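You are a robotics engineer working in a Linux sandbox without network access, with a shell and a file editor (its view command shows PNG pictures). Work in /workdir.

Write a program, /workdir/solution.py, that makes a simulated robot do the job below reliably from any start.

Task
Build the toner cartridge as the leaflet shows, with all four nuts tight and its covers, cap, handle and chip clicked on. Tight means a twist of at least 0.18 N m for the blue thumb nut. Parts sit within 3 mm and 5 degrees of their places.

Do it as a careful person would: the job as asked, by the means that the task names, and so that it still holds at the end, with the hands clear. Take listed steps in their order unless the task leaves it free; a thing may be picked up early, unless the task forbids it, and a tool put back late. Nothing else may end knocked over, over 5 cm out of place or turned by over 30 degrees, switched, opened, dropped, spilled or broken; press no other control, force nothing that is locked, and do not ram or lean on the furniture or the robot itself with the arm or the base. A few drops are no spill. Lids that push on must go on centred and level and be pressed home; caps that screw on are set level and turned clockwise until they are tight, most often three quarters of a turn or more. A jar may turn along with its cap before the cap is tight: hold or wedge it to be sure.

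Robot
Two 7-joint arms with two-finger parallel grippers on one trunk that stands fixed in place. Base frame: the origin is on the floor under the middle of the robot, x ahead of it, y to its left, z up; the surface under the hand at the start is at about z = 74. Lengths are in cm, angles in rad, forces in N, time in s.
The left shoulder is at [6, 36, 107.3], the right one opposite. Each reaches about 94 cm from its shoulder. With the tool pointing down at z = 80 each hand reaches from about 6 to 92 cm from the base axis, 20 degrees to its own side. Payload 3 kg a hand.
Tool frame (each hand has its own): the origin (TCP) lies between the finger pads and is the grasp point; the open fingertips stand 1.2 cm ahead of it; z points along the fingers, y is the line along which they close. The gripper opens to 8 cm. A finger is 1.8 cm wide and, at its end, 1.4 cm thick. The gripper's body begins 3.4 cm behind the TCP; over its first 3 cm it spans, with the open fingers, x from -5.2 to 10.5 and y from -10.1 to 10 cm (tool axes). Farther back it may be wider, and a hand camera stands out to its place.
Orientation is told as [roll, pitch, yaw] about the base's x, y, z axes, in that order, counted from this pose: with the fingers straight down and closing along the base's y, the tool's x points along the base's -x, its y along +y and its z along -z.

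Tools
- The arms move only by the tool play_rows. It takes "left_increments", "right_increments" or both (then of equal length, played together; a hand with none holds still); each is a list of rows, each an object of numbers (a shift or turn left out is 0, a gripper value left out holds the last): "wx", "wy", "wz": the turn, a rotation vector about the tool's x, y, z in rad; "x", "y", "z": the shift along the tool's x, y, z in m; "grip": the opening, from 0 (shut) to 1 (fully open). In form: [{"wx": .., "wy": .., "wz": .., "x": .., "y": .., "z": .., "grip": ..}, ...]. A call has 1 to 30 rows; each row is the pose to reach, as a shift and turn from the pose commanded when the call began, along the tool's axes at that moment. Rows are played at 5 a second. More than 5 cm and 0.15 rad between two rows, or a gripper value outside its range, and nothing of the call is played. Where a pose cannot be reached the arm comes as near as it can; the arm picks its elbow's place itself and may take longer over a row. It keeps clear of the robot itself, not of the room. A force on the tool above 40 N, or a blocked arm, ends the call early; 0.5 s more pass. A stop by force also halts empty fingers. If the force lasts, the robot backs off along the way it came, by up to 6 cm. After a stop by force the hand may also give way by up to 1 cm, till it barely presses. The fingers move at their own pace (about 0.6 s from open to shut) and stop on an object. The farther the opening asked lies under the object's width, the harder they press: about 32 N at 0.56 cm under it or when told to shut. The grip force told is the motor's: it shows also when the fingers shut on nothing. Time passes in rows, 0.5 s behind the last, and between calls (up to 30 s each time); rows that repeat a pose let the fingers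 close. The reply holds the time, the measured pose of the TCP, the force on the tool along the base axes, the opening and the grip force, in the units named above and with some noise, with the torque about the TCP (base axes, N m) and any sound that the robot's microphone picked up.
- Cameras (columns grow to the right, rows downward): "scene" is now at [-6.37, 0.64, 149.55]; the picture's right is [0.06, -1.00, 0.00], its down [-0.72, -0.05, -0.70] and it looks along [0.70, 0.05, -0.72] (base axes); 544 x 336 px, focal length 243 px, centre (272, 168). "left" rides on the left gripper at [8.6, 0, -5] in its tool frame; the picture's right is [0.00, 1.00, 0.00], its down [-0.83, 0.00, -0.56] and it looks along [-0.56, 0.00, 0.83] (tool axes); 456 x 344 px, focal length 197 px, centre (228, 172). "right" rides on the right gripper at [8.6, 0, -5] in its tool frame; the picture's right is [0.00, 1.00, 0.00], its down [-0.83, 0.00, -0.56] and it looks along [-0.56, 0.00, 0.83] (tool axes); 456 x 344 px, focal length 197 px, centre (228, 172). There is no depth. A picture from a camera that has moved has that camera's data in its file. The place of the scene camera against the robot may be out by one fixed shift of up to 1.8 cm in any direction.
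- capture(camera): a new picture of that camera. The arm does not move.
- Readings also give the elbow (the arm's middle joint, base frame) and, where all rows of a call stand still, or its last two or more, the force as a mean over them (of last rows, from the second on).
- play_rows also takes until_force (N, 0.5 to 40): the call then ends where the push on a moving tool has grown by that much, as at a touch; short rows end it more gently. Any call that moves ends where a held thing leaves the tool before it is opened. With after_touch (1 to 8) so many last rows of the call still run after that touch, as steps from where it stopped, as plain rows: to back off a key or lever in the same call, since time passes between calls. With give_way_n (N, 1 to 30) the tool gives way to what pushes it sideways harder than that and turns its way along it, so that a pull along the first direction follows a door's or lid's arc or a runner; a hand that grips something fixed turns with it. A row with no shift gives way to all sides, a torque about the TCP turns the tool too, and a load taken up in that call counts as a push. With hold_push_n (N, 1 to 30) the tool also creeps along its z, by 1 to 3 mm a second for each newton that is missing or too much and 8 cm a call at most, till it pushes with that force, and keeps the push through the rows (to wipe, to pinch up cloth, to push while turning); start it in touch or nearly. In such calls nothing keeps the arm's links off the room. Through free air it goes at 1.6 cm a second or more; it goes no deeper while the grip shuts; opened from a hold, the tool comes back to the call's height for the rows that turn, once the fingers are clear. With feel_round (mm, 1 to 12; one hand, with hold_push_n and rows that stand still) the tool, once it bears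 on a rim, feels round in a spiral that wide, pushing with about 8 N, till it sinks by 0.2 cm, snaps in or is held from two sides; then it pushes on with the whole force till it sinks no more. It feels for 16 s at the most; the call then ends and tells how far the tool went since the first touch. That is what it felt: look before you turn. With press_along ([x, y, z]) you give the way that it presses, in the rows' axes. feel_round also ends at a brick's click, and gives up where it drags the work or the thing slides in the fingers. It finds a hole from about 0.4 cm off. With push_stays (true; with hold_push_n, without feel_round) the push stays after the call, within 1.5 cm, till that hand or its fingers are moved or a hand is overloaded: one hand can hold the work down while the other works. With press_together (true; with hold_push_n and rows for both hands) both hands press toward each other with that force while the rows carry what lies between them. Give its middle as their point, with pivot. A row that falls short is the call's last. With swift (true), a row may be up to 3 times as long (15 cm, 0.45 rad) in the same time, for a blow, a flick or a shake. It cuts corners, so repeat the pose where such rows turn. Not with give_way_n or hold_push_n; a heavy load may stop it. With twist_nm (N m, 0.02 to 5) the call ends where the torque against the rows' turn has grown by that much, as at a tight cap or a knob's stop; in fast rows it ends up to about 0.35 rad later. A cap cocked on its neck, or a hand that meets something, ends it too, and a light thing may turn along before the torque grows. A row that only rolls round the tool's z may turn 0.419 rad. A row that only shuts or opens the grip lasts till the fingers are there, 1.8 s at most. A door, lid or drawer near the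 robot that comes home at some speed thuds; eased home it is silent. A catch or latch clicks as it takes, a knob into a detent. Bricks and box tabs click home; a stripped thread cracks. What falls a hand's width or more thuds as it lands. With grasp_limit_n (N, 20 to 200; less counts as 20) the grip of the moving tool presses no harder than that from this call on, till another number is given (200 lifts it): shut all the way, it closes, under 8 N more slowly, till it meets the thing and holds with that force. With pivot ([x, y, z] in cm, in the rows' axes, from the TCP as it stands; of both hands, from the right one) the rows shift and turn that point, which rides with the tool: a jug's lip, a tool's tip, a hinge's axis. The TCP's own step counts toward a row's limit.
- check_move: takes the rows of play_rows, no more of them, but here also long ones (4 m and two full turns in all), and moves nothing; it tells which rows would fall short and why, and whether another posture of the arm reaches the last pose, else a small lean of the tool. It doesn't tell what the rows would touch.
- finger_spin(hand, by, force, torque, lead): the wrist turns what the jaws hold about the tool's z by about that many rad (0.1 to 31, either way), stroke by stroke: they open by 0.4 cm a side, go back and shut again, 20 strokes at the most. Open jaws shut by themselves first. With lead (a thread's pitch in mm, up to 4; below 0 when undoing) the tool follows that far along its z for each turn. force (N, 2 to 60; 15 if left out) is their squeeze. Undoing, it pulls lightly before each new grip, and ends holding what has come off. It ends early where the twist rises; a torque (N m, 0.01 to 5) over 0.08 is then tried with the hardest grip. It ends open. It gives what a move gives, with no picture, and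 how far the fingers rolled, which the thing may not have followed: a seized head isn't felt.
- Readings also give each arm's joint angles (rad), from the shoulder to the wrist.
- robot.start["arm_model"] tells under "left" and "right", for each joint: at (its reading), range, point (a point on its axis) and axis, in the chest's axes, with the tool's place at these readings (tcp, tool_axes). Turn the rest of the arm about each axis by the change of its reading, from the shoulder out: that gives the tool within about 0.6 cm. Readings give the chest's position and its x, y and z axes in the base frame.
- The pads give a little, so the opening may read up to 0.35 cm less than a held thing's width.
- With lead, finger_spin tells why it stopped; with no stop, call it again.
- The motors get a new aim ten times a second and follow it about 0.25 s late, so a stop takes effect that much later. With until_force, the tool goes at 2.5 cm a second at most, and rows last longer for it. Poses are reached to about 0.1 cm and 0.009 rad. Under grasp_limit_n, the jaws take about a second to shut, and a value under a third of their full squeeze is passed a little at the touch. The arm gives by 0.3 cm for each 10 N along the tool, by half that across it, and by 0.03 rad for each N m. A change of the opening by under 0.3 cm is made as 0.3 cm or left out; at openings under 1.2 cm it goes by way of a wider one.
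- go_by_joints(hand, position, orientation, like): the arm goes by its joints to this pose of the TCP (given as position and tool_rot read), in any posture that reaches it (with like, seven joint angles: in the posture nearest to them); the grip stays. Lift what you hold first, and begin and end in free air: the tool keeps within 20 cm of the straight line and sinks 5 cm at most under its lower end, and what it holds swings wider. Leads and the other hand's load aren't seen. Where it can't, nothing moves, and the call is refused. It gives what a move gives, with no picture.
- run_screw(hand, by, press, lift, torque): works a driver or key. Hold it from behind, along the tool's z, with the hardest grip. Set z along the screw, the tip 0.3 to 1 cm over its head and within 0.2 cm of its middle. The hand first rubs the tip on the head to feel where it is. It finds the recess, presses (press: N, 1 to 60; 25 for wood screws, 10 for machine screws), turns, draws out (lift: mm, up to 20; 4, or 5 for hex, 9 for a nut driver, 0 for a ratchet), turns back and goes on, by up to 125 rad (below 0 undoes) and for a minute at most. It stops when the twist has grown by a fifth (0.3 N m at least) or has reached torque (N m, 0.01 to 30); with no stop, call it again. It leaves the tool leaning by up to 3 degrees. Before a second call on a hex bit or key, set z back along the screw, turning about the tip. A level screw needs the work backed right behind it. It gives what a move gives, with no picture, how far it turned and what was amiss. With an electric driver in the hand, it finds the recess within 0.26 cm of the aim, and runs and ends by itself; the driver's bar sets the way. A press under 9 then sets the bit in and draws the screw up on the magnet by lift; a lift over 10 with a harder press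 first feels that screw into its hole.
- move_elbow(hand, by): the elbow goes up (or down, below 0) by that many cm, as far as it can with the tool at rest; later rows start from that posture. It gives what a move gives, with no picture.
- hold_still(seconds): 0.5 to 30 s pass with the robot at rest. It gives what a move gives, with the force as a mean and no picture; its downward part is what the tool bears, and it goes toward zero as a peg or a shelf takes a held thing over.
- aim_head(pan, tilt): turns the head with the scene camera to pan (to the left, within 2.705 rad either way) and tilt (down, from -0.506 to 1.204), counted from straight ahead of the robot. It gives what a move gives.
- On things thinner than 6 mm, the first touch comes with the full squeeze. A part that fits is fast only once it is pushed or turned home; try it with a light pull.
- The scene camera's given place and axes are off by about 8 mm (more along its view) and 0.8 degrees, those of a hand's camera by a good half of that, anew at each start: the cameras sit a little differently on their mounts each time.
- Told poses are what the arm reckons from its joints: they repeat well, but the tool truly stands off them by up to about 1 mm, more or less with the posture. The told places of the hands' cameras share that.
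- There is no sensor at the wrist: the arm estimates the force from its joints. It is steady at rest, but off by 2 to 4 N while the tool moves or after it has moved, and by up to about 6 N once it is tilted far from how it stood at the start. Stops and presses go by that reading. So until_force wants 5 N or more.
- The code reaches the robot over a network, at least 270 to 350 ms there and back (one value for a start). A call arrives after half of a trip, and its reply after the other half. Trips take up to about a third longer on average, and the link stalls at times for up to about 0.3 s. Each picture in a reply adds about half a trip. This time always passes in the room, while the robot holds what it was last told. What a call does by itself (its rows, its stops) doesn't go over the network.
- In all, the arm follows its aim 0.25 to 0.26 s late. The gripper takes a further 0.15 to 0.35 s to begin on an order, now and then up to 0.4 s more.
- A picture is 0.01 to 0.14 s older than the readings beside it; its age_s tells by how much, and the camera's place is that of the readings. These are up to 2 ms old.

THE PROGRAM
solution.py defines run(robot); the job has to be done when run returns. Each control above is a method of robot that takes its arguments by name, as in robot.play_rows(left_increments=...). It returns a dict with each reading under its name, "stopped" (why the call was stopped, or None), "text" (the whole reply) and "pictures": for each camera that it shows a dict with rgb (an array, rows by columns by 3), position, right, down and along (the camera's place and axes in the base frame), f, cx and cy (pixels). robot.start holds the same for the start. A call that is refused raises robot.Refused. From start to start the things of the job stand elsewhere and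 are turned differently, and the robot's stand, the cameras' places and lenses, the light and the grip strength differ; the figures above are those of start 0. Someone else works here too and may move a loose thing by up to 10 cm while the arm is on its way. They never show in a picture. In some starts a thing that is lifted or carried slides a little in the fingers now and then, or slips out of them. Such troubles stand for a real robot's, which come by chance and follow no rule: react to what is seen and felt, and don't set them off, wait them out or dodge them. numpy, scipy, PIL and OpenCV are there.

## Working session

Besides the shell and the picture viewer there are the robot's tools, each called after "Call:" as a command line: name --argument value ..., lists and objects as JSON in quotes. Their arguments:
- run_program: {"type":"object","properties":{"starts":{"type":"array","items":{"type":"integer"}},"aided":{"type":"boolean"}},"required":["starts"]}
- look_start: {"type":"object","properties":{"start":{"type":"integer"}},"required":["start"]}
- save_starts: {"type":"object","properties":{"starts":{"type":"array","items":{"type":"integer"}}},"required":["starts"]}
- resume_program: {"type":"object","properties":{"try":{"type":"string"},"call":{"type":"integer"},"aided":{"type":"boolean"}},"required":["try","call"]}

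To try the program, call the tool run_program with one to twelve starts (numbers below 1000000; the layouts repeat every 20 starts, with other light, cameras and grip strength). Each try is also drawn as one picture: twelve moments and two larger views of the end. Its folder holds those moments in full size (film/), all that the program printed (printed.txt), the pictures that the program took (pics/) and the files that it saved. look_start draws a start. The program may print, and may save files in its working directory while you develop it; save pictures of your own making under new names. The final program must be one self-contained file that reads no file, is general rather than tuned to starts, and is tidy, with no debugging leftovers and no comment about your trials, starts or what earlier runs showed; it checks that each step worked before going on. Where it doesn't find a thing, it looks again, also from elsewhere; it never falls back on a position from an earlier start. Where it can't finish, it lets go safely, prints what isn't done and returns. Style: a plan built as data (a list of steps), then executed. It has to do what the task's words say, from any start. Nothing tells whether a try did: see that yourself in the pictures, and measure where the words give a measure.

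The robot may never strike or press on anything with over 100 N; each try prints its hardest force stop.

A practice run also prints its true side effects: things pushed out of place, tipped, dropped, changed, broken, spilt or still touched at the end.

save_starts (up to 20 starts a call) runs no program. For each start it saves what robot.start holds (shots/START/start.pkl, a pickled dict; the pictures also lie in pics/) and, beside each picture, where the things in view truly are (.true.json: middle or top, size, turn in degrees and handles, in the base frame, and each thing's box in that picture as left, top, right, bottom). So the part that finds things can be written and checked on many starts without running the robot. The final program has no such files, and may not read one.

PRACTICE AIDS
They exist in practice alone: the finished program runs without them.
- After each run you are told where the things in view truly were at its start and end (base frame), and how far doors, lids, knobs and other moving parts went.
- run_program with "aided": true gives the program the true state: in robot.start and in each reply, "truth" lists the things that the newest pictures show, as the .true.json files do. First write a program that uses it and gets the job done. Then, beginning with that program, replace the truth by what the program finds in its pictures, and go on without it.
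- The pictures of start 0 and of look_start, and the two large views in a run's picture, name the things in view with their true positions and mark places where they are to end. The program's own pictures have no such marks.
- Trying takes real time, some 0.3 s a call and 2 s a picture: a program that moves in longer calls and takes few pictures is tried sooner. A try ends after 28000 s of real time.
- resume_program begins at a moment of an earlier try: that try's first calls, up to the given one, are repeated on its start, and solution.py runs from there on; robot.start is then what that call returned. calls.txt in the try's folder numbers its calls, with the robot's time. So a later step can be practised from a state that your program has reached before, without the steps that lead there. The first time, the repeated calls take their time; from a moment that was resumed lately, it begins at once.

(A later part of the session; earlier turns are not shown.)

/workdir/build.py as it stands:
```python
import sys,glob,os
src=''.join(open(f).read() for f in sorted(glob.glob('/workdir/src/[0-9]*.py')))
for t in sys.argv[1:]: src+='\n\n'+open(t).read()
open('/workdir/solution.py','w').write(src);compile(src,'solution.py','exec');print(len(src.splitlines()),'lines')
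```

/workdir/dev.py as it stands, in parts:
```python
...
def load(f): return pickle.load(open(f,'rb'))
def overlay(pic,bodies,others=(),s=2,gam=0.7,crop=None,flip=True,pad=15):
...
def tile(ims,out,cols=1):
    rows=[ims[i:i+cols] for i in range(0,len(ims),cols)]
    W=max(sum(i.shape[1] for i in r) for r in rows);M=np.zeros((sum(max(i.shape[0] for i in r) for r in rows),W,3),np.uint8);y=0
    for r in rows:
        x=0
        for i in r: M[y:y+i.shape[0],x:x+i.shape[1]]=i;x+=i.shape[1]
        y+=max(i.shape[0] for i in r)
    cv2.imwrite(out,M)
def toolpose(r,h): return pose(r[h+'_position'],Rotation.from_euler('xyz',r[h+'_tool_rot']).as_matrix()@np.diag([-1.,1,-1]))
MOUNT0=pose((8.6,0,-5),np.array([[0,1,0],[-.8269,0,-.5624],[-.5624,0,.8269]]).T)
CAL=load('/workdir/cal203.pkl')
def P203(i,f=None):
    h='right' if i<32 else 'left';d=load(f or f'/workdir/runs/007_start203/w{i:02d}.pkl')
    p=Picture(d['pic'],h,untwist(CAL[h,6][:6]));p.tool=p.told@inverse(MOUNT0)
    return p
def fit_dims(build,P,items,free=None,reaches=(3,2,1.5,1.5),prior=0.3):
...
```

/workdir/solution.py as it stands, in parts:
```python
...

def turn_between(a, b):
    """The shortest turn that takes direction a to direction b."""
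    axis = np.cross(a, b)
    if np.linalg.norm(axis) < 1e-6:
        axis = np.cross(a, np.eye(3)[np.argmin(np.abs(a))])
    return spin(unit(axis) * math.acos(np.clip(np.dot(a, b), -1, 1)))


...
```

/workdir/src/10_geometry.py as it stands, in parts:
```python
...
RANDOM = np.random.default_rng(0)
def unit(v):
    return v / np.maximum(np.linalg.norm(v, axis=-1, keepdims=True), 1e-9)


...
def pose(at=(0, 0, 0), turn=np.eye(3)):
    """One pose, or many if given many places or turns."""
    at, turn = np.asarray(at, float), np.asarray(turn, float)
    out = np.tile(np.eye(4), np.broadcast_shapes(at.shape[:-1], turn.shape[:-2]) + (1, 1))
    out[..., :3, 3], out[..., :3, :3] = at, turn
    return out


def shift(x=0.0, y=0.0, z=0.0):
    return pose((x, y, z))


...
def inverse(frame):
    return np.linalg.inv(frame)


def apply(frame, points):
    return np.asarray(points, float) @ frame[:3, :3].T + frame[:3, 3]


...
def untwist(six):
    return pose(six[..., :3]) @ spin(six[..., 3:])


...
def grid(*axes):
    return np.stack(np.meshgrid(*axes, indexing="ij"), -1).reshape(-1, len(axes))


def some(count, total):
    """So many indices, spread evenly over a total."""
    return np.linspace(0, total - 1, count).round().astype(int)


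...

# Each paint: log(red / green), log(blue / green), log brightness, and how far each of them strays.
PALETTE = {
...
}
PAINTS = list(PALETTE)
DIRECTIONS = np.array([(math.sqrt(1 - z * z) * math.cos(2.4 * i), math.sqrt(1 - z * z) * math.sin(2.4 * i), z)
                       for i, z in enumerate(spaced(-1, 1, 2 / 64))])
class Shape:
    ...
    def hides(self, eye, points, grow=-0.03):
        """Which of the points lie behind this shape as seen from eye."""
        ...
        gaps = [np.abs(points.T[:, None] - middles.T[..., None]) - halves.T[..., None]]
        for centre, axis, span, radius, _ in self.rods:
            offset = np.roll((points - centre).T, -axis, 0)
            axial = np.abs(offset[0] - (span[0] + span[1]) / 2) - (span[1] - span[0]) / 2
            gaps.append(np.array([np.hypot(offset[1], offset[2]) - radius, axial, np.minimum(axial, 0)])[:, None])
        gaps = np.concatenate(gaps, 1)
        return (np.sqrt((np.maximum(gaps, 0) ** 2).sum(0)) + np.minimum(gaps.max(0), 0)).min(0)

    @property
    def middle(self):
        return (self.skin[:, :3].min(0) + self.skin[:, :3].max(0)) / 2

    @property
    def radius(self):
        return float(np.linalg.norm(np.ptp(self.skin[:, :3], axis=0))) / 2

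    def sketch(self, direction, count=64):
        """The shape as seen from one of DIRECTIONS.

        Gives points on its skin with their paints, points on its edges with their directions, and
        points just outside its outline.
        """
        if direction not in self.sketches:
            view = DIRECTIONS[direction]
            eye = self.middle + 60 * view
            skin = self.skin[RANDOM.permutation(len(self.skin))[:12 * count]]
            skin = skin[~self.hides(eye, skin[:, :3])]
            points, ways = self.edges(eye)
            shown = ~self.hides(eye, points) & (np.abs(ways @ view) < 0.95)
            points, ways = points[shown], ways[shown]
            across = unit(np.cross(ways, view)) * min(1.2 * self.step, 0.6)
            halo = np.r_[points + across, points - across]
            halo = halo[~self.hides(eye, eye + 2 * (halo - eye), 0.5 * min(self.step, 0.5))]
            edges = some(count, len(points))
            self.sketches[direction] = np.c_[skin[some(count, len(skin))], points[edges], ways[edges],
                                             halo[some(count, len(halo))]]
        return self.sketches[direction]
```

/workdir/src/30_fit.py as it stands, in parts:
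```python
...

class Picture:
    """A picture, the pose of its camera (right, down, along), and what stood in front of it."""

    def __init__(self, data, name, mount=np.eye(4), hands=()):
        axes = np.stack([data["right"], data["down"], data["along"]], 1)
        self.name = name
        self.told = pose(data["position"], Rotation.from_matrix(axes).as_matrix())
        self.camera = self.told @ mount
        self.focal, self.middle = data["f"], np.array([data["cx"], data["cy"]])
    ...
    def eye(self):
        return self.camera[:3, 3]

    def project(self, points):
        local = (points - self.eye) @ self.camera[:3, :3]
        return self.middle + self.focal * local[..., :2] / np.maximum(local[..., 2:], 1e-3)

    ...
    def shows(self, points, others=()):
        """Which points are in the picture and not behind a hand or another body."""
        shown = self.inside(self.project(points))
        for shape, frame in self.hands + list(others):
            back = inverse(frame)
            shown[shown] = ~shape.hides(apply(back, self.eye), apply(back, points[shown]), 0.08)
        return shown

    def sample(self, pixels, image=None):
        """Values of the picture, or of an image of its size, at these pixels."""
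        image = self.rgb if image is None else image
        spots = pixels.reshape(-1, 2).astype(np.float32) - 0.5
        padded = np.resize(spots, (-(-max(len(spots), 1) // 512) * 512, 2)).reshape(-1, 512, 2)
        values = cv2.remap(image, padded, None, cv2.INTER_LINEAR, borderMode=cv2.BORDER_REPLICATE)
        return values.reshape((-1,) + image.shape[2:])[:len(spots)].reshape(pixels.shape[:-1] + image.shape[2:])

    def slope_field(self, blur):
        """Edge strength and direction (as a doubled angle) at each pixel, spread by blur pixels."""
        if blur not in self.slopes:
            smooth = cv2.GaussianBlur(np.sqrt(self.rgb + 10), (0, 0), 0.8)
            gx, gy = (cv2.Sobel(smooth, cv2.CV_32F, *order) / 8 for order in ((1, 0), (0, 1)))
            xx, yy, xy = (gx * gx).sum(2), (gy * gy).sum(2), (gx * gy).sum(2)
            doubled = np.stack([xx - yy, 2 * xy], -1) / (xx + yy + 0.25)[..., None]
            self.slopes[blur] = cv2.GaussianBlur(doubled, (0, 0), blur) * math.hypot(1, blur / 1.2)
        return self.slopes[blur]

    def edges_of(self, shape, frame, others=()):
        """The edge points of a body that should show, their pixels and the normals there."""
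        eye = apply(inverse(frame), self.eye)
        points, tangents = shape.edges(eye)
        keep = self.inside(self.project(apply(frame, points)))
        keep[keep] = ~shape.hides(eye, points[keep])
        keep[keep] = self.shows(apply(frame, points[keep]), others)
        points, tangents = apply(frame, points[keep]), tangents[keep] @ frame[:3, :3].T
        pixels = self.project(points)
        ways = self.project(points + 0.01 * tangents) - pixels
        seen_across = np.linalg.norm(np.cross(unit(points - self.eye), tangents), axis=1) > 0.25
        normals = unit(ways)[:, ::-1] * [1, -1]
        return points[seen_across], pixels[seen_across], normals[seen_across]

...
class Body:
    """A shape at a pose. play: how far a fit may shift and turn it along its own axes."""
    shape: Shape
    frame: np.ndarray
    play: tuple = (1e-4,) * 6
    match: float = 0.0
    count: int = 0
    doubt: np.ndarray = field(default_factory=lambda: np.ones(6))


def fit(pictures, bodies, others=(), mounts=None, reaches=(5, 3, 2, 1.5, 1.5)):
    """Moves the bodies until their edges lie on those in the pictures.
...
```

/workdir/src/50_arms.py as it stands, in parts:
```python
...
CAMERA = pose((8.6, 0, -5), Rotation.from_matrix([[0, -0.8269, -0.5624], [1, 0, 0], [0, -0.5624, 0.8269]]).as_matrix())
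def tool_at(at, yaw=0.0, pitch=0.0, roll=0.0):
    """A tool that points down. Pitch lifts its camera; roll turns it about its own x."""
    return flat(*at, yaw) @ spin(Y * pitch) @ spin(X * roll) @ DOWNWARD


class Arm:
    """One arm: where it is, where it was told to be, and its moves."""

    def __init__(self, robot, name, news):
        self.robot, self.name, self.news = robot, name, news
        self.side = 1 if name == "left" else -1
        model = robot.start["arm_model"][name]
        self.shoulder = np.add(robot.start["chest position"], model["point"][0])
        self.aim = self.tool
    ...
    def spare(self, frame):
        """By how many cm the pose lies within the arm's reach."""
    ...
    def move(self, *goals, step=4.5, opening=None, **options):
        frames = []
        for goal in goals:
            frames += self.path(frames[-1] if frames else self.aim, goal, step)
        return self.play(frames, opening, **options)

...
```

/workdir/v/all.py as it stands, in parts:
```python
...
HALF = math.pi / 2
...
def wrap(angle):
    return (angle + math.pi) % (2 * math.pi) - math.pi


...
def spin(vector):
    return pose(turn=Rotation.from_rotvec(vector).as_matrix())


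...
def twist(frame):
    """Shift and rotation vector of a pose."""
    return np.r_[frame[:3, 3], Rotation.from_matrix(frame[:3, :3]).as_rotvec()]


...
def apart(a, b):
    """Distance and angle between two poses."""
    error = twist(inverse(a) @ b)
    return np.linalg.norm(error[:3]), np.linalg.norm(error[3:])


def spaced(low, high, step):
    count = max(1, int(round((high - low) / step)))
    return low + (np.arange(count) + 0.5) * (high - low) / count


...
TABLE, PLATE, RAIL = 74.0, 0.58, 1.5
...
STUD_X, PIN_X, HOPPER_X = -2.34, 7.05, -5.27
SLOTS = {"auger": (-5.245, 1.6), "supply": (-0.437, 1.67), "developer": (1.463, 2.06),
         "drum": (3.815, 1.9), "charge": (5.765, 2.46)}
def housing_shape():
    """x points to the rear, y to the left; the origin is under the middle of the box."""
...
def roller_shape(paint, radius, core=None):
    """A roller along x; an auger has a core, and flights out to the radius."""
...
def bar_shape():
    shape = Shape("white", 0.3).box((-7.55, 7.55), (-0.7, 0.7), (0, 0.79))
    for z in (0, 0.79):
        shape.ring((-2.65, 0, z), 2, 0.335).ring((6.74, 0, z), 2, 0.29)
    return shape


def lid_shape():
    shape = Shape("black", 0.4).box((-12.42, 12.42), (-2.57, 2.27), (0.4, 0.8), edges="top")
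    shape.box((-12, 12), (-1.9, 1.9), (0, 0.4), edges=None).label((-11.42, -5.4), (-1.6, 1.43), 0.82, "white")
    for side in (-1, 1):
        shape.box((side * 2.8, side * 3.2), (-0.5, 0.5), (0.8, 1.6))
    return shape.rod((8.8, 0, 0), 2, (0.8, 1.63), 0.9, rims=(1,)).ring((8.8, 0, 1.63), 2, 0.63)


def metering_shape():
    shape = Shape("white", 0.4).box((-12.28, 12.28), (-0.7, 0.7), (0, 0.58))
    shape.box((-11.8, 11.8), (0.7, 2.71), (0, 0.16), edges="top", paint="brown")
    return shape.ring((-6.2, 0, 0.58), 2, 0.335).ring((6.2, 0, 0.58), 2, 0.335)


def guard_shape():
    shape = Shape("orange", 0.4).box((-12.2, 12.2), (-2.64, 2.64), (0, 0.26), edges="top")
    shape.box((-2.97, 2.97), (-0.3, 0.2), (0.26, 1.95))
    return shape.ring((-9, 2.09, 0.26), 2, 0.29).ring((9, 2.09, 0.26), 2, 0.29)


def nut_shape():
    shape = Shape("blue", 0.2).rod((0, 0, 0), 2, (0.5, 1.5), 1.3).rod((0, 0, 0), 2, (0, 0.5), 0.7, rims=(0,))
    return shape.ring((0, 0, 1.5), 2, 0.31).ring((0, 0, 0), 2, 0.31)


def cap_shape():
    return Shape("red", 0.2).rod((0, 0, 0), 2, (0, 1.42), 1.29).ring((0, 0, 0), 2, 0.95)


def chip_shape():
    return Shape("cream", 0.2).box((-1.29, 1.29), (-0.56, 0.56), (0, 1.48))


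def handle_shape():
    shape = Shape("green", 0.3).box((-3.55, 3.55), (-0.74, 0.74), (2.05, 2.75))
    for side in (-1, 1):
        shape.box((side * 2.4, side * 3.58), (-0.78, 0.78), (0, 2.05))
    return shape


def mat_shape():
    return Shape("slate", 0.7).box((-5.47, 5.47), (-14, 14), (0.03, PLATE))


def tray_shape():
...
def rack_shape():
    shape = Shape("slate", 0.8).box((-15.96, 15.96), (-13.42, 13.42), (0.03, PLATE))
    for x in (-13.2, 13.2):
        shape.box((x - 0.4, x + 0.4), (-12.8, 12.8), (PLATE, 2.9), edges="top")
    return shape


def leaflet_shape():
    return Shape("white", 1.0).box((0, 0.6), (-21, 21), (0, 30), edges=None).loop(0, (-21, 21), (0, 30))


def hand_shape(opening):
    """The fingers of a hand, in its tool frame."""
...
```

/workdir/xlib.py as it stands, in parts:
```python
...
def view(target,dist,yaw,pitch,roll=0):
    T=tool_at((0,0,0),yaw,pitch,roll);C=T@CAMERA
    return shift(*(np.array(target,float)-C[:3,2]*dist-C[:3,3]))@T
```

View /workdir/v/a.png

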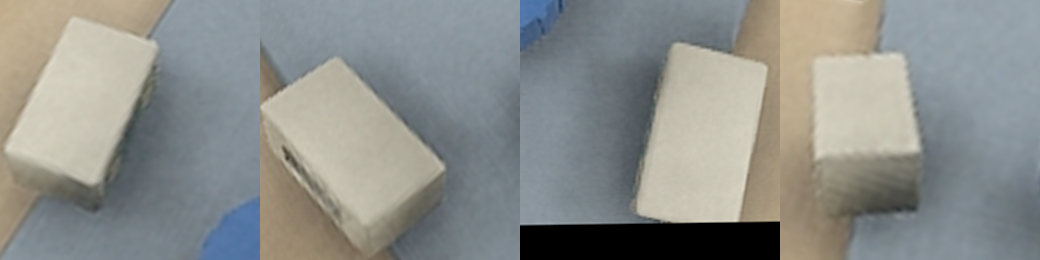

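```bash
cd /workdir && python3 - <<'E'
s=open('src/10_geometry.py').read()
a=s.index('# Each paint:');b=s.index('PAINTS = list')
s=s[:a]+'''# Each paint: two tints (log red / green, log blue / green) between which it lies, how far it
# strays from them, and the range of its log brightness.
PALETTE = {
    "slate": ((-0.07, 0.045), (-0.05, 0.025), 0.025, 3.9, 5.3),
    "black": ((0.01, -0.01), (0.04, -0.045), 0.032, 0.0, 4.5),
    "grey": ((0.0, 0.0), (0.02, -0.02), 0.02, 4.15, 5.0),
    "white": ((0.025, -0.04), (0.055, -0.11), 0.028, 4.6, 6.0),
    "cream": ((0.05, -0.11), (0.085, -0.17), 0.025, 4.3, 5.6),
    "brown": ((0.25, -0.38), (0.36, -0.56), 0.04, 4.0, 5.1),
    "yellow": ((0.1, -0.45), (0.16, -0.95), 0.05, 4.0, 5.5),
    "teal": ((-0.3, -0.04), (-0.9, -0.08), 0.05, 3.5, 5.2),
    "orange": ((0.45, -0.42), (0.66, -0.95), 0.06, 3.8, 5.4),
    "blue": ((-0.22, 0.25), (-0.5, 0.5), 0.05, 3.4, 5.3),
    "red": ((0.55, -0.08), (1.1, -0.18), 0.08, 3.3, 5.2),
    "green": ((-0.25, -0.38), (-0.46, -0.72), 0.06, 3.5, 5.3),
}
'''+s[b:]
s=s.replace('''            skin = skin[~self.hides(eye, skin[:, :3])]
''','''            skin = skin[~self.hides(eye, skin[:, :3])]
            around = 0.4 * self.step * unit(np.cross(view, DIRECTIONS[some(6, 64)] + 0.01))
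            inner = np.all([self.hides(eye, eye + 2 * (skin[:, :3] + off - eye), 0) for off in around], axis=0)
            skin = skin[inner] if inner.sum() > 8 else skin
''')
s=s.replace("halo[some(count, len(halo))]]","halo[some(count, len(halo))]].astype(np.float32)")
open('src/10_geometry.py','w').write(s)

s=open('src/30_fit.py').read()
a=s.index('class Picture');b=s.index('    @property\n    def eye')
s=s[:a]+'''def tints(rgb):
    """log red / green, log blue / green and log brightness of each pixel."""
    logs = np.log(cv2.GaussianBlur(np.asarray(rgb, np.float32), (0, 0), 0.7) + 8)
    return np.stack([logs[..., 0] - logs[..., 1], logs[..., 2] - logs[..., 1], logs.mean(-1)], -1)


def colour_cast(rgb):
    """How far a camera's colours are off, judged by the slate-blue plates on the table."""
    slate = np.array([-0.06, 0.038, 4.77], np.float32)
    values, found = tints(rgb).reshape(-1, 3), slate
    for _ in range(5):
        alike = (np.linalg.norm(values[:, :2] - found[:2], axis=1) < 0.06) & (values[:, 2] > 4.3)
        if alike.mean() > 0.02:
            found = np.median(values[alike], axis=0)
    return found - slate


class Picture:
    """A picture, the pose of its camera (right, down, along), and the hands that stood in front of it."""

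    def __init__(self, data, name, mount=np.eye(4), cast=0.0, hands=()):
        axes = np.stack([data["right"], data["down"], data["along"]], 1)
        self.name, self.cast, self.hands = name, cast, list(hands)
        self.told = pose(data["position"], Rotation.from_matrix(axes).as_matrix())
        self.camera = self.told @ mount
        self.focal, self.middle = data["f"], np.array([data["cx"], data["cy"]])
        self.rgb = np.asarray(data["rgb"], np.float32)
        self.size = np.array(self.rgb.shape[1::-1])
        self.maps = {}

'''+s[b:]
a=s.index('    def slope_field');b=s.index('    def edges_of')
s=s[:a]+'''    def evidence(self, blur):
        """For each pixel, spread by blur: how like each paint it is, the doubled angle of the edge
        there (two values), and whether it is free of the hands."""
        if not self.maps:
            tint = tints(self.rgb) - np.float32(self.cast)
            maps = []
            for a, b, stray, darkest, lightest in PALETTE.values():
                way, off = np.float32(b) - np.float32(a), tint[..., :2] - np.float32(a)
                off -= np.clip(off @ way / (way @ way), 0, 1)[..., None] * way
                shade = np.maximum(np.maximum(darkest - tint[..., 2], tint[..., 2] - lightest), 0)
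                maps.append(1 / (1 + ((off ** 2).sum(-1) / (1.5 * stray) ** 2 + (shade / 0.15) ** 2) ** 2))
            smooth = cv2.GaussianBlur(np.sqrt(self.rgb + 10), (0, 0), 0.8)
            gx, gy = (cv2.Sobel(smooth, cv2.CV_32F, *order) / 8 for order in ((1, 0), (0, 1)))
            xx, yy, xy = (gx * gx).sum(2), (gy * gy).sum(2), (gx * gy).sum(2)
            maps += [(xx - yy) / (xx + yy + 0.15), 2 * xy / (xx + yy + 0.15)]
            self.maps[0] = np.stack(maps, -1).astype(np.float32)
        if blur not in self.maps:
            free = np.zeros(self.rgb.shape[:2], np.float32)
            free[2:-2, 2:-2] = 1
            for shape, frame in self.hands:
                for box in shape.boxes:
                    corners = apply(frame, grid(*box.T))
                    if ((corners - self.eye) @ self.camera[:3, 2] > 1).all():
                        cv2.fillConvexPoly(free, cv2.convexHull(self.project(corners).astype(np.int32)), 0)
            spread = cv2.GaussianBlur(self.maps[0], (0, 0), blur)
            spread[..., -2:] *= math.hypot(1, blur / 1.5)
            self.maps[blur] = np.dstack([spread, free])
        return self.maps[blur]

    def rate(self, shape, frames, blur=0.7, skip=1):
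        """How well the shape at each of the poses explains the picture, and how much of it is in view."""
        maps = self.evidence(blur).reshape(-1, len(PAINTS) + 3)
        local = (inverse(self.camera) @ frames).astype(np.float32)
        turns, places = local[:, :3, :3].transpose(0, 2, 1), local[:, None, :3, 3]
        eyes = -(turns @ places.transpose(0, 2, 1))[..., 0] - shape.middle
        used, index = np.unique((eyes @ DIRECTIONS.T).argmax(1), return_inverse=True)
        sketch = np.array([shape.sketch(direction)[::skip] for direction in used])[index]

        def spots(points):
            seen = points @ turns + places
            flat_part = seen[..., :2] / np.maximum(seen[..., 2:], 1)
            pixels = np.clip(flat_part * self.focal + np.float32(self.middle), 0, self.size - 1).astype(int)
            return pixels[..., 1] * self.size[0] + pixels[..., 0], flat_part

        (skin, _), (edge, rays), (halo, _) = spots(sketch[..., :3]), spots(sketch[..., 4:7]), spots(sketch[..., 10:])
        ways = sketch[..., 7:10] @ turns
        dx, dy = np.moveaxis(unit(ways[..., :2] - rays * ways[..., 2:]), -1, 0)
        along_edge = np.maximum(maps[edge, -3] * (dy * dy - dx * dx) - maps[edge, -2] * 2 * dx * dy, -0.2)
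        merit = ((maps[skin, sketch[..., 3].astype(int)] - 0.3) * maps[skin, -1]
                 + (0.1 - 0.6 * maps[halo, PAINTS.index(shape.paint)]) * maps[halo, -1]
                 + (along_edge - 0.2) * maps[edge, -1])
        return merit.mean(1), maps[skin, -1].mean(1)

'''+s[b:]
s+='''

def rating(pictures, shape, frames, blur=0.7):
    """The mean rating of poses over the pictures, each counted by how much of the shape it shows."""
    merits, shares = np.array([picture.rate(shape, frames, blur) for picture in pictures]).transpose(1, 0, 2)
    return merits.sum(0) / np.maximum(shares.sum(0).max(), 1)


def improve(pictures, shape, frames, play, rounds=14):
    """Lets each guess wander, by ever smaller steps, to where it rates best; gives the best first."""
    centre = shift(*shape.middle)
    for i in range(rounds):
        scale, blur = 0.1 ** (i / rounds), (2.5, 1.2, 0.7)[3 * i // rounds]
        steps = RANDOM.normal(size=(len(frames), 32, 6)) * (RANDOM.random((len(frames), 32, 6)) < 0.45)
        steps[:, 0] = 0
        tries = np.repeat(frames, 32, 0) @ centre @ untwist(steps.reshape(-1, 6) * play * scale) @ inverse(centre)
        merits = rating(pictures, shape, tries, blur).reshape(-1, 32)
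        order = np.argsort(-merits.max(1))[:max(8, int(0.85 * len(frames)))]
        frames = tries.reshape(-1, 32, 4, 4)[order, merits.argmax(1)[order]]
    return frames
'''
open('src/30_fit.py','w').write(s)
s=open('dev.py').read()
s=s.replace("p=Picture(d['pic'],h,untwist(CAL[h,6][:6]));p.tool=p.told@inverse(MOUNT0)\n","p=Picture(d['pic'],h,untwist(CAL[h,6][:6]));p.tool=p.told@inverse(MOUNT0);p.cast=(-.02,.01,0) if i<32 else (-.04,.025,0);p.hands=[(hand_shape(8),p.tool)]\n")
open('dev.py','w').write(s)
E
python3 - <<'E'
from dev import *
cols=np.array([(160,130,110),(0,0,0),(128,128,128),(255,255,255),(150,230,255),(20,80,140),(0,255,255),(150,150,0),(0,128,255),(255,0,0),(0,0,255),(0,255,0)],np.float32)
ims=[]
for s,h in((0,'left'),(0,'right'),(2,'right'),(7,'right'),(12,'left'),(17,'right')):
    d=load(f'shots/{s}/start.pkl');tool=toolpose(d,h);p=Picture(d['pictures'][h],h,cast=colour_cast(d['pictures'][h]['rgb']),hands=[(hand_shape(8),tool)])
    t=time.time();m=p.evidence(.7);print(time.time()-t,p.cast)
    k=m[...,:12].argmax(-1);w=m[...,:12].max(-1)[...,None];im=cols[k]*w+(1-w)*np.array([200,0,200]);im*=.5+.5*m[...,-1:]
    ims.append(im.astype(np.uint8)[::-1,::-1])
tile(ims,'v/a.png',3)
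E
```

```text
0.11044716835021973 [-0.006  0.026 -0.054]
0.08945178985595703 [-0.001  0.023 -0.138]
0.07433867454528809 [ 0.024 -0.019  0.104]
0.07166910171508789 [-0.005 -0.023 -0.03 ]
0.07485389709472656 [-0.044 -0.015 -0.138]
0.06974959373474121 [0. 0. 0.]
```

View /workdir/v/a.png

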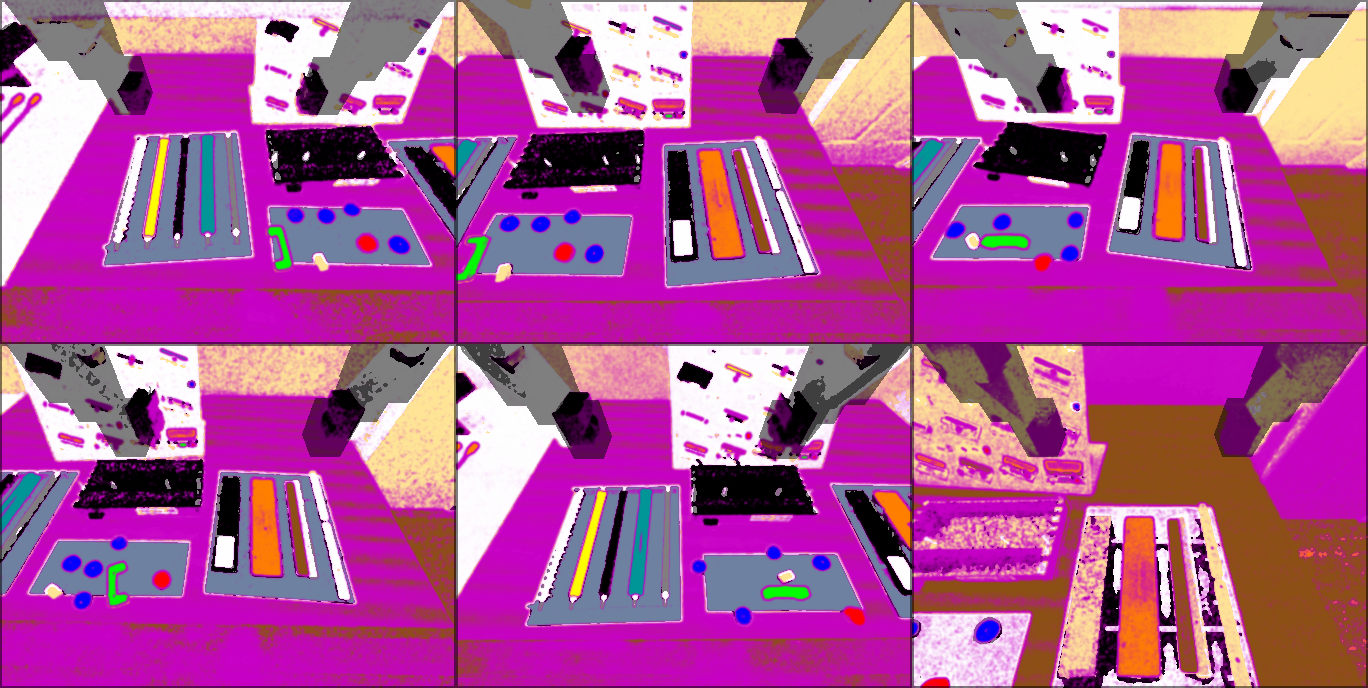

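```bash
cd /workdir && python3 - <<'E'
s=open('src/30_fit.py').read()
a=s.index('def colour_cast');b=s.index('class Picture')
s=s[:a]+'''def colour_cast(rgb):
    """How far a camera's colours are off, judged by the slate-blue plates beside the wooden table."""
    slate, wood = np.array([-0.06, 0.038, 4.77]), np.array([0.18, -0.28])
    values = tints(rgb).reshape(-1, 3)
    values = values[values[:, 2] > 4.2]
    counts = np.histogram2d(values[:, 0], values[:, 1], 160, [(-0.8, 0.8)] * 2)[0]
    casts = grid(*[np.arange(-0.16, 0.165, 0.01)] * 2)
    support = [ndimage.gaussian_filter(counts, blur)[tuple(((casts + tint + 0.8) * 100).astype(int).T)]
               for tint, blur in ((slate[:2], 1.5), (wood, 4))]
    alike = np.linalg.norm(values[:, :2] - slate[:2] - casts[np.argmax(support[0] * support[1])], axis=1) < 0.04
    return np.median(values[alike], axis=0) - slate if alike.any() else np.zeros(3)


'''+s[b:]
open('src/30_fit.py','w').write(s)
s=open('src/10_geometry.py').read()
s=s.replace('"black": ((0.01, -0.01), (0.04, -0.045), 0.032, 0.0, 4.5)','"black": ((0.01, -0.01), (0.13, -0.17), 0.032, 0.0, 4.5)')
open('src/10_geometry.py','w').write(s)
E
python3 - <<'E'
from dev import *
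A=[]
for s in sorted(map(int,os.listdir('shots'))):
    d=load(f'shots/{s}/start.pkl')
    A+=[np.r_[s,colour_cast(d['pictures']['left']['rgb']),colour_cast(d['pictures']['right']['rgb'])]]
A=np.array(A);print(A.min(0),A.max(0));print(A[np.abs(A[:,[1,2,4,5]]).max(1)>.06])
E
```

```text
[ 0.    -0.077 -0.047 -0.251 -0.109 -0.154 -0.234] [323.      0.073   0.053   0.192   0.094   0.072   0.171]
[[ 17.      0.004  -0.042   0.006   0.062  -0.087  -0.098]
 [ 23.     -0.077   0.023  -0.149  -0.046   0.022  -0.051]
 [ 43.      0.073  -0.034   0.03   -0.02   -0.001   0.16 ]
 [223.     -0.013   0.015   0.128  -0.109   0.072   0.134]
 [243.      0.03   -0.042   0.038   0.094  -0.154   0.037]]
```

```bash
cd /workdir && sed -i 's/np.arange(-0.16, 0.165, 0.01)/np.arange(-0.22, 0.225, 0.01)/' src/30_fit.py && cat > src/40_kinds.py <<'E'


# ---------------------------------------------------------------- kinds of things, and finding them

UPRIGHT, ON_SIDE, OTHER_SIDE, UPSIDE_DOWN, ON_END = X * 0, X * HALF, X * -HALF, X * math.pi, Y * HALF
ABOUT_FACE = spin(Z * math.pi)


@dataclass(eq=False)
class Kind:
    """What is known of a kind of thing.

    level: how high above the table its lowest point is likely to be. rests: the turns in which it
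    may lie. round_axis: an axis about which it may turn unseen. twin: whether it is the same when
    turned end for end. holes: points on its top that tell its two ends apart.
    """
    shape: Shape
    level: float
    rests: tuple = (UPRIGHT,)
    round_axis: int = None
    twin: bool = True
    holes: tuple = ()

    def lying(self, rest):
        """Its pose in one of its rests, with its middle over the origin and its lowest point there."""
        turned = spin(rest) @ shift(*-self.shape.middle)
        return shift(z=-apply(turned, self.shape.skin[:, :3])[:, 2].min()) @ turned

    def play(self, shifts, turns):
        play = np.r_[np.ones(3) * shifts, np.ones(3) * turns]
        if self.round_axis is not None:
            play[3 + self.round_axis] = 1e-4
        return play

    def levelled(self, frame):
        """A round thing is turned about its axis until its y lies level."""
        if self.round_axis is None or abs(frame[2, self.round_axis]) > 0.999:
            return frame
        angle = -math.atan2(frame[2, 1], frame[2, 2]) if self.round_axis == 0 else math.atan2(frame[2, 1], frame[2, 0])
        return frame @ spin(np.eye(3)[self.round_axis] * angle)


def roller_kind(paint, radius, core=None):
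    return Kind(roller_shape(paint, radius, core), 2.6 - (core or radius), round_axis=0)


KINDS = {
    "leaflet": Kind(leaflet_shape(), -0.3, (Y * 0.524,), twin=False),
    "mat": Kind(mat_shape(), 0.03),
    "rack": Kind(rack_shape(), 0.03),
    "tray": Kind(tray_shape(), 0.03, twin=False),
    "housing": Kind(housing_shape(), 0.0, twin=False),
    "auger": roller_kind("white", 1.05, 0.5),
    "supply": roller_kind("yellow", 0.8),
    "developer": roller_kind("black", 1.0),
    "charge": roller_kind("grey", 0.65),
    "drum": roller_kind("teal", 1.2),
    "bar": Kind(bar_shape(), RAIL, twin=False, holes=((-2.65, 0, 0.79), (6.74, 0, 0.79))),
    "lid": Kind(lid_shape(), RAIL, twin=False),
    "metering": Kind(metering_shape(), RAIL, twin=False),
    "guard": Kind(guard_shape(), RAIL, twin=False, holes=((-9, 2.09, 0.26), (9, 2.09, 0.26))),
    "nut": Kind(nut_shape(), 0.4, (UPRIGHT, X * 0.69, ON_SIDE, UPSIDE_DOWN), round_axis=2),
    "cap": Kind(cap_shape(), 0.4, (UPRIGHT, X * 0.35, ON_SIDE), round_axis=2),
    "chip": Kind(chip_shape(), 0.4, (UPRIGHT, ON_SIDE, OTHER_SIDE, UPSIDE_DOWN, ON_END)),
    "handle": Kind(handle_shape(), 0.4, (UPRIGHT, ON_SIDE, OTHER_SIDE, UPSIDE_DOWN)),
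}


def guesses(pictures, kind, spots, levels, count=36):
    """The likeliest poses of a thing that lies on one of the levels, over one of the spots (x, y)."""
    shape, radius = kind.shape, kind.shape.radius
    own = shape.skin[shape.skin[:, 3] == PAINTS.index(shape.paint), :3]
    anchor = own[np.linalg.norm(own - shape.middle, axis=1).argmin()]
    frames = []
    for level in levels:
        seeds = np.c_[spots, np.full(len(spots), TABLE + level + kind.lying(kind.rests[0])[2] @ np.r_[anchor, 1])]
        seen = np.array([picture.sample(picture.project(seeds), picture.evidence(1.2)[..., [PAINTS.index(shape.paint), -1]])
                         for picture in pictures])
        likeness = seen.prod(-1).sum(0) / np.maximum(seen[..., 1].sum(0), 1)
        seeds = RANDOM.permutation(seeds[likeness > 0.35])[:(350 if radius > 5 else 90) // len(levels) + 30]
        yaws = spaced(0, math.pi if kind.twin and len(kind.rests) == 1 else 2 * math.pi, max(0.1, min(0.5, 1.2 / radius)))
        for rest in kind.rests:
            turned = spin(np.outer(yaws, Z)) @ kind.lying(rest)
            turned[:, :2, 3] -= (turned @ np.r_[anchor, 1])[:, :2]
            frames.append((pose(np.c_[seeds[:, :2], np.full(len(seeds), TABLE + level)])[:, None] @ turned).reshape(-1, 4, 4))
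    frames = np.concatenate(frames)
    if not len(frames):
        return frames
    merits = sum(picture.rate(shape, frames, 2.5, skip=3)[0] for picture in pictures)
    return frames[np.argsort(-merits)[:count]]


def pick_out(pictures, kind, frames, play, others=()):
    """Improves guessed poses and gives the best as a Body, with its rating."""
    frames = improve(pictures, kind.shape, frames, play)
    bodies = []
    for frame in frames:
        if len(bodies) < 4 and not any(np.less(apart(frame, b.frame), (0.25, 0.08)).all() for b in bodies):
            bodies.append(Body(kind.shape, frame, np.minimum(play, kind.play(0.4, 0.15))))
    for body in bodies:
        fit(pictures, [body], others, reaches=(3, 2, 1.5, 1.5))
        body.rating = rating(pictures, kind.shape, body.frame[None])[0]
    best = max(bodies, key=lambda body: body.rating + body.match)
    if kind.holes and hole_shade(pictures, kind, best.frame @ ABOUT_FACE) < hole_shade(pictures, kind, best.frame):
        best.frame = best.frame @ ABOUT_FACE
        fit(pictures, [best], others, reaches=(2, 1.5))
    return best


def hole_shade(pictures, kind, frame):
    """How much lighter than their surroundings the places of a thing's holes are."""
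    shade = 0.0
    for picture, hole in itertools.product(pictures, kind.holes):
        points = apply(frame, hole + np.outer([0, -0.55, 0.55], X))
        if picture.shows(points).all():
            light = np.log(picture.sample(picture.project(points)) + 8)[:, 0]
            shade += light[0] - light[1:].mean()
    return shade
E
python3 - <<'E'
s=open('/workdir/src/30_fit.py').read()
s=s.replace('''    match: float = 0.0
    count: int = 0
''','''    match: float = 0.0
    rating: float = 0.0
    count: int = 0
''')
s=s.replace("        points, tangents = apply(frame, points[keep]), tangents[keep] @ frame[:3, :3].T","        points, tangents = apply(frame, points[keep]), tangents[keep] @ frame[:3, :3].T")
open('/workdir/src/30_fit.py','w').write(s)
E
cat > t1.py <<'E'
from dev import *
SP=grid(np.arange(42,96,.5),np.arange(-50,64,.5))
for s in map(int,sys.argv[1:]):
    d=load(f'shots/{s}/start.pkl');ims=[]
    for h,names in(('left','leaflet mat rack housing auger supply developer charge drum nut cap chip handle'),('right','tray mat housing bar lid metering guard')):
        p=Picture(d['pictures'][h],h,cast=colour_cast(d['pictures'][h]['rgb']),hands=[(hand_shape(8),toolpose(d,h))]);B=[]
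        for n in names.split():
            k=KINDS[n];t=time.time();g=guesses([p],k,SP,[k.level]);t1=time.time()
            if not len(g): print(n,'none');continue
            fixed=n in('leaflet','mat','rack','tray','housing')
            b=pick_out([p],k,g,k.play((1,1,.1),(.01,.01,.1)) if fixed else k.play(.6,min(.3,1/k.shape.radius)));B.append(b)
            print(s,h,n,twist(b.frame).round(2),f'match {b.match:.2f} rating {b.rating:.2f} t {t1-t:.2f} {time.time()-t1:.2f}')
        ims.append(overlay(p,B))
    tile(ims,'v/a.png',2)
E
python3 t1.py 0
```

```text
0 left leaflet [66.23 69.55 74.12  0.44  0.34 -1.4 ] match 0.40 rating 0.61 t 0.28 0.08
0 left mat [66.22 40.61 73.61  0.01  0.01  1.63] match 0.68 rating 0.92 t 0.07 0.07
0 left rack [65.09 40.85 73.7  -0.03 -0.01 -3.08] match 0.69 rating 0.96 t 0.08 0.07
0 left housing [72.33  7.75 73.61 -0.01  0.01  0.04] match 0.66 rating 0.97 t 0.52 0.13
0 left auger [83.12 -3.09 76.06  0.3  -0.26  1.93] match 0.71 rating 0.86 t 0.10 0.08
0 left supply [65.39 46.36 75.19  0.   -0.02  0.06] match 0.74 rating 1.20 t 0.05 0.08
0 left developer [65.36 40.89 75.72 -0.    0.05  0.08] match 0.72 rating 1.07 t 0.09 0.08
0 left charge [64.6  30.   76.03 -0.01  0.31  0.04] match 0.62 rating 0.88 t 0.09 0.08
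0 left drum [66.1  35.61 74.96  0.   -0.02  0.06] match 0.62 rating 1.06 t 0.05 0.08
0 left nut [51.99  1.05 74.59  0.07 -0.06  0.26] match 0.85 rating 1.14 t 0.07 0.09
0 left cap [52.29  6.19 75.02 -0.07 -0.7  -2.14] match 0.95 rating 1.25 t 0.02 0.08
0 left chip [83.3  -0.23 75.96 -1.75  1.48 -0.41] match 0.95 rating 0.72 t 0.06 0.07
0 left handle [51.84 22.97 73.45  1.28 -0.11  0.34] match 0.76 rating 0.95 t 0.05 0.10
0 right tray [58.56 11.08 73.94  0.02  0.01  1.57] match 0.43 rating 0.39 t 0.26 0.10
0 right mat [54.52  9.21 74.   -0.   -0.01 -0.02] match 0.74 rating 1.03 t 0.05 0.07
0 right housing [72.81  8.11 74.39  0.02 -0.01  0.05] match 0.83 rating 1.14 t 0.10 0.10
0 right bar [71.2  32.57 75.83 -0.15 -0.9  -2.52] match 0.76 rating 1.18 t 0.07 0.08
0 right lid [81.32  7.06 74.81 -0.01  0.09 -1.42] match 0.48 rating 0.80 t 0.13 0.08
0 right metering [ 64.54 -31.1   75.7   -0.04  -0.04   0.09] match 0.86 rating 1.16 t 0.12 0.07
0 right guard [ 63.96 -22.68  75.41  -0.21  -0.03   0.08] match 0.86 rating 1.19 t 0.11 0.07
```

View /workdir/v/a.png

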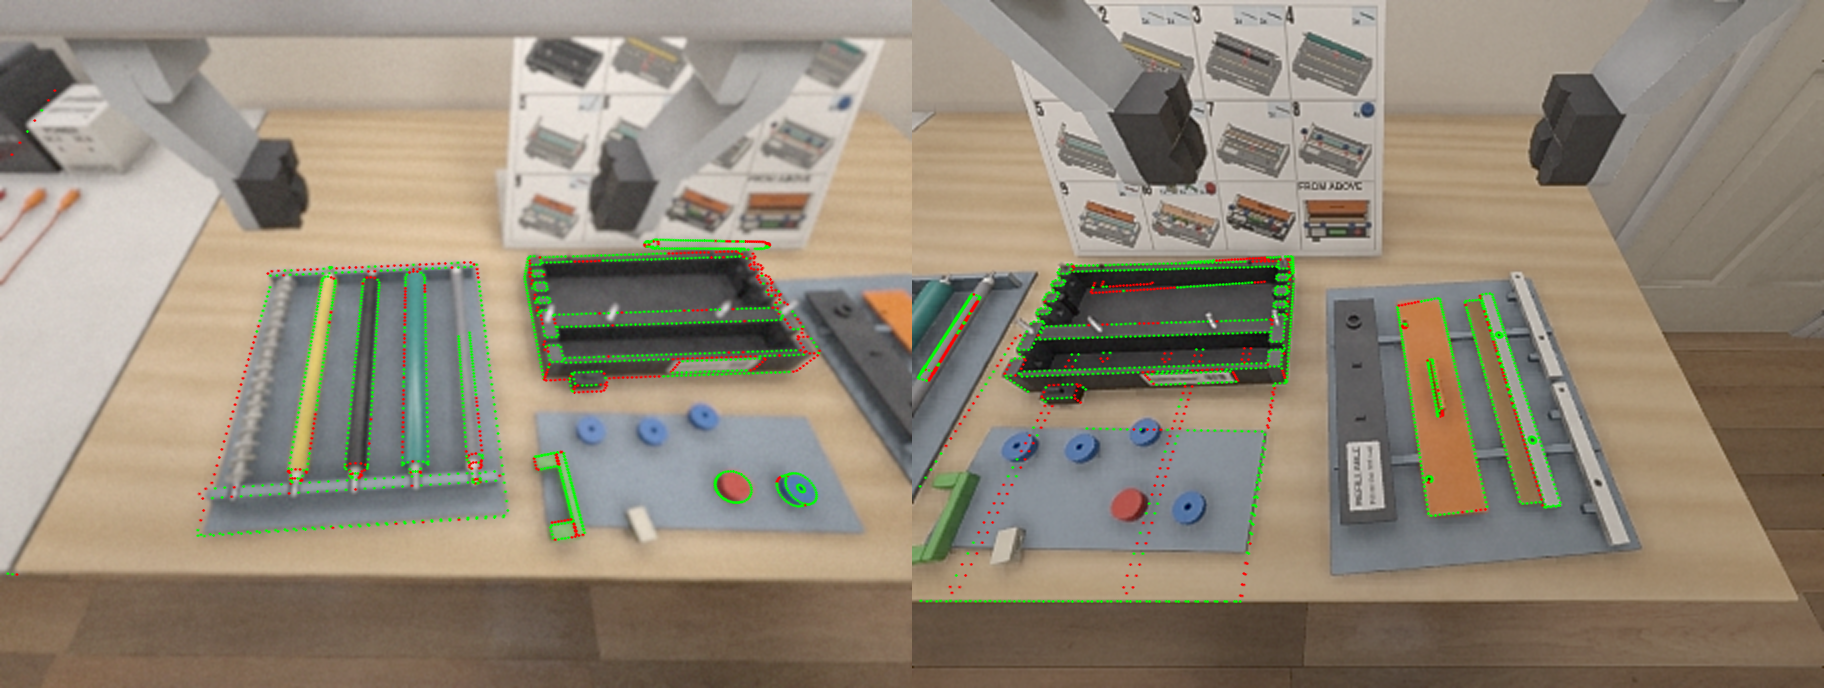

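```bash
cd /workdir
python3 - <<'E'
s=open('/workdir/src/50_arms.py').read()
s=s.replace('''class Arm:''','''def turn_between(a, b):
    """The shortest turn that takes direction a to direction b."""
    return spin(unit(np.cross(a, b)) * math.acos(np.clip(np.dot(a, b), -1, 1)))


class Arm:''')
open('/workdir/src/50_arms.py','w').write(s)
E
cat > x6.py <<'E'
import pickle
def run(robot):
    news=dict(robot.start);L,R=Arm(robot,'left',news),Arm(robot,'right',news);out=[];T={}
    def add(r):
        t=r.get('truth') or [];t=t['things'] if isinstance(t,dict) else t
        for q in t: T[q['name'],tuple(np.round(q['centre'][:2]))]=q
    add(robot.start)
    def get(n): return [np.array(q['centre']) for k,q in T.items() if n in k[0]]
    def view(a,target,dist,yaw,pitch,tag):
        while True:
            F=tool_at((0,0,0),yaw,pitch);C=F@CAMERA;F=shift(*(np.array(target,float)-C[:3,2]*dist-C[:3,3]))@F
            if a.spare(F)>1.5 or pitch<-.3: break
            pitch-=.05
        a.move(F,F);r=robot.capture(camera=a.name);add(r)
        out.append(dict(tag=tag,hand=a.name,pic=r['pictures'][a.name],tool=a.tool,opening=a.opening,pitch=pitch))
    view(R,(63,-16,74),37,0,.4,'wide');view(L,(63,27,74),37,0,.4,'wide')
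    H=get('housing')[0];mat=np.mean(get('nut')+get('cap'),0);mid=(H+mat)/2
    view(L,get('developer')[0],28,.7,.45,'rack');view(R,mid,28,1.1,.4,'mid')
    view(R,get('metering')[0]+[0,5,0],28,-.7,.45,'tray');view(L,mid,28,-1.1,.4,'mid')
    R.move(tool_at((45,-48,98)))
    c=[q for k,q in T.items() if 'chip' in k[0]]
    if c:
        c=c[0];y=wrap(2*(math.radians(c['yaw'])+HALF+.2))/2-.2
        for yaw in (y,y-math.pi if y>-.5 else y+math.pi): view(L,c['centre'],17,yaw,0,'chip')
    pickle.dump((out,list(T.values())),open('survey.pkl','wb'))
E
python3 build.py x6.py
```

```text
885 lines
```

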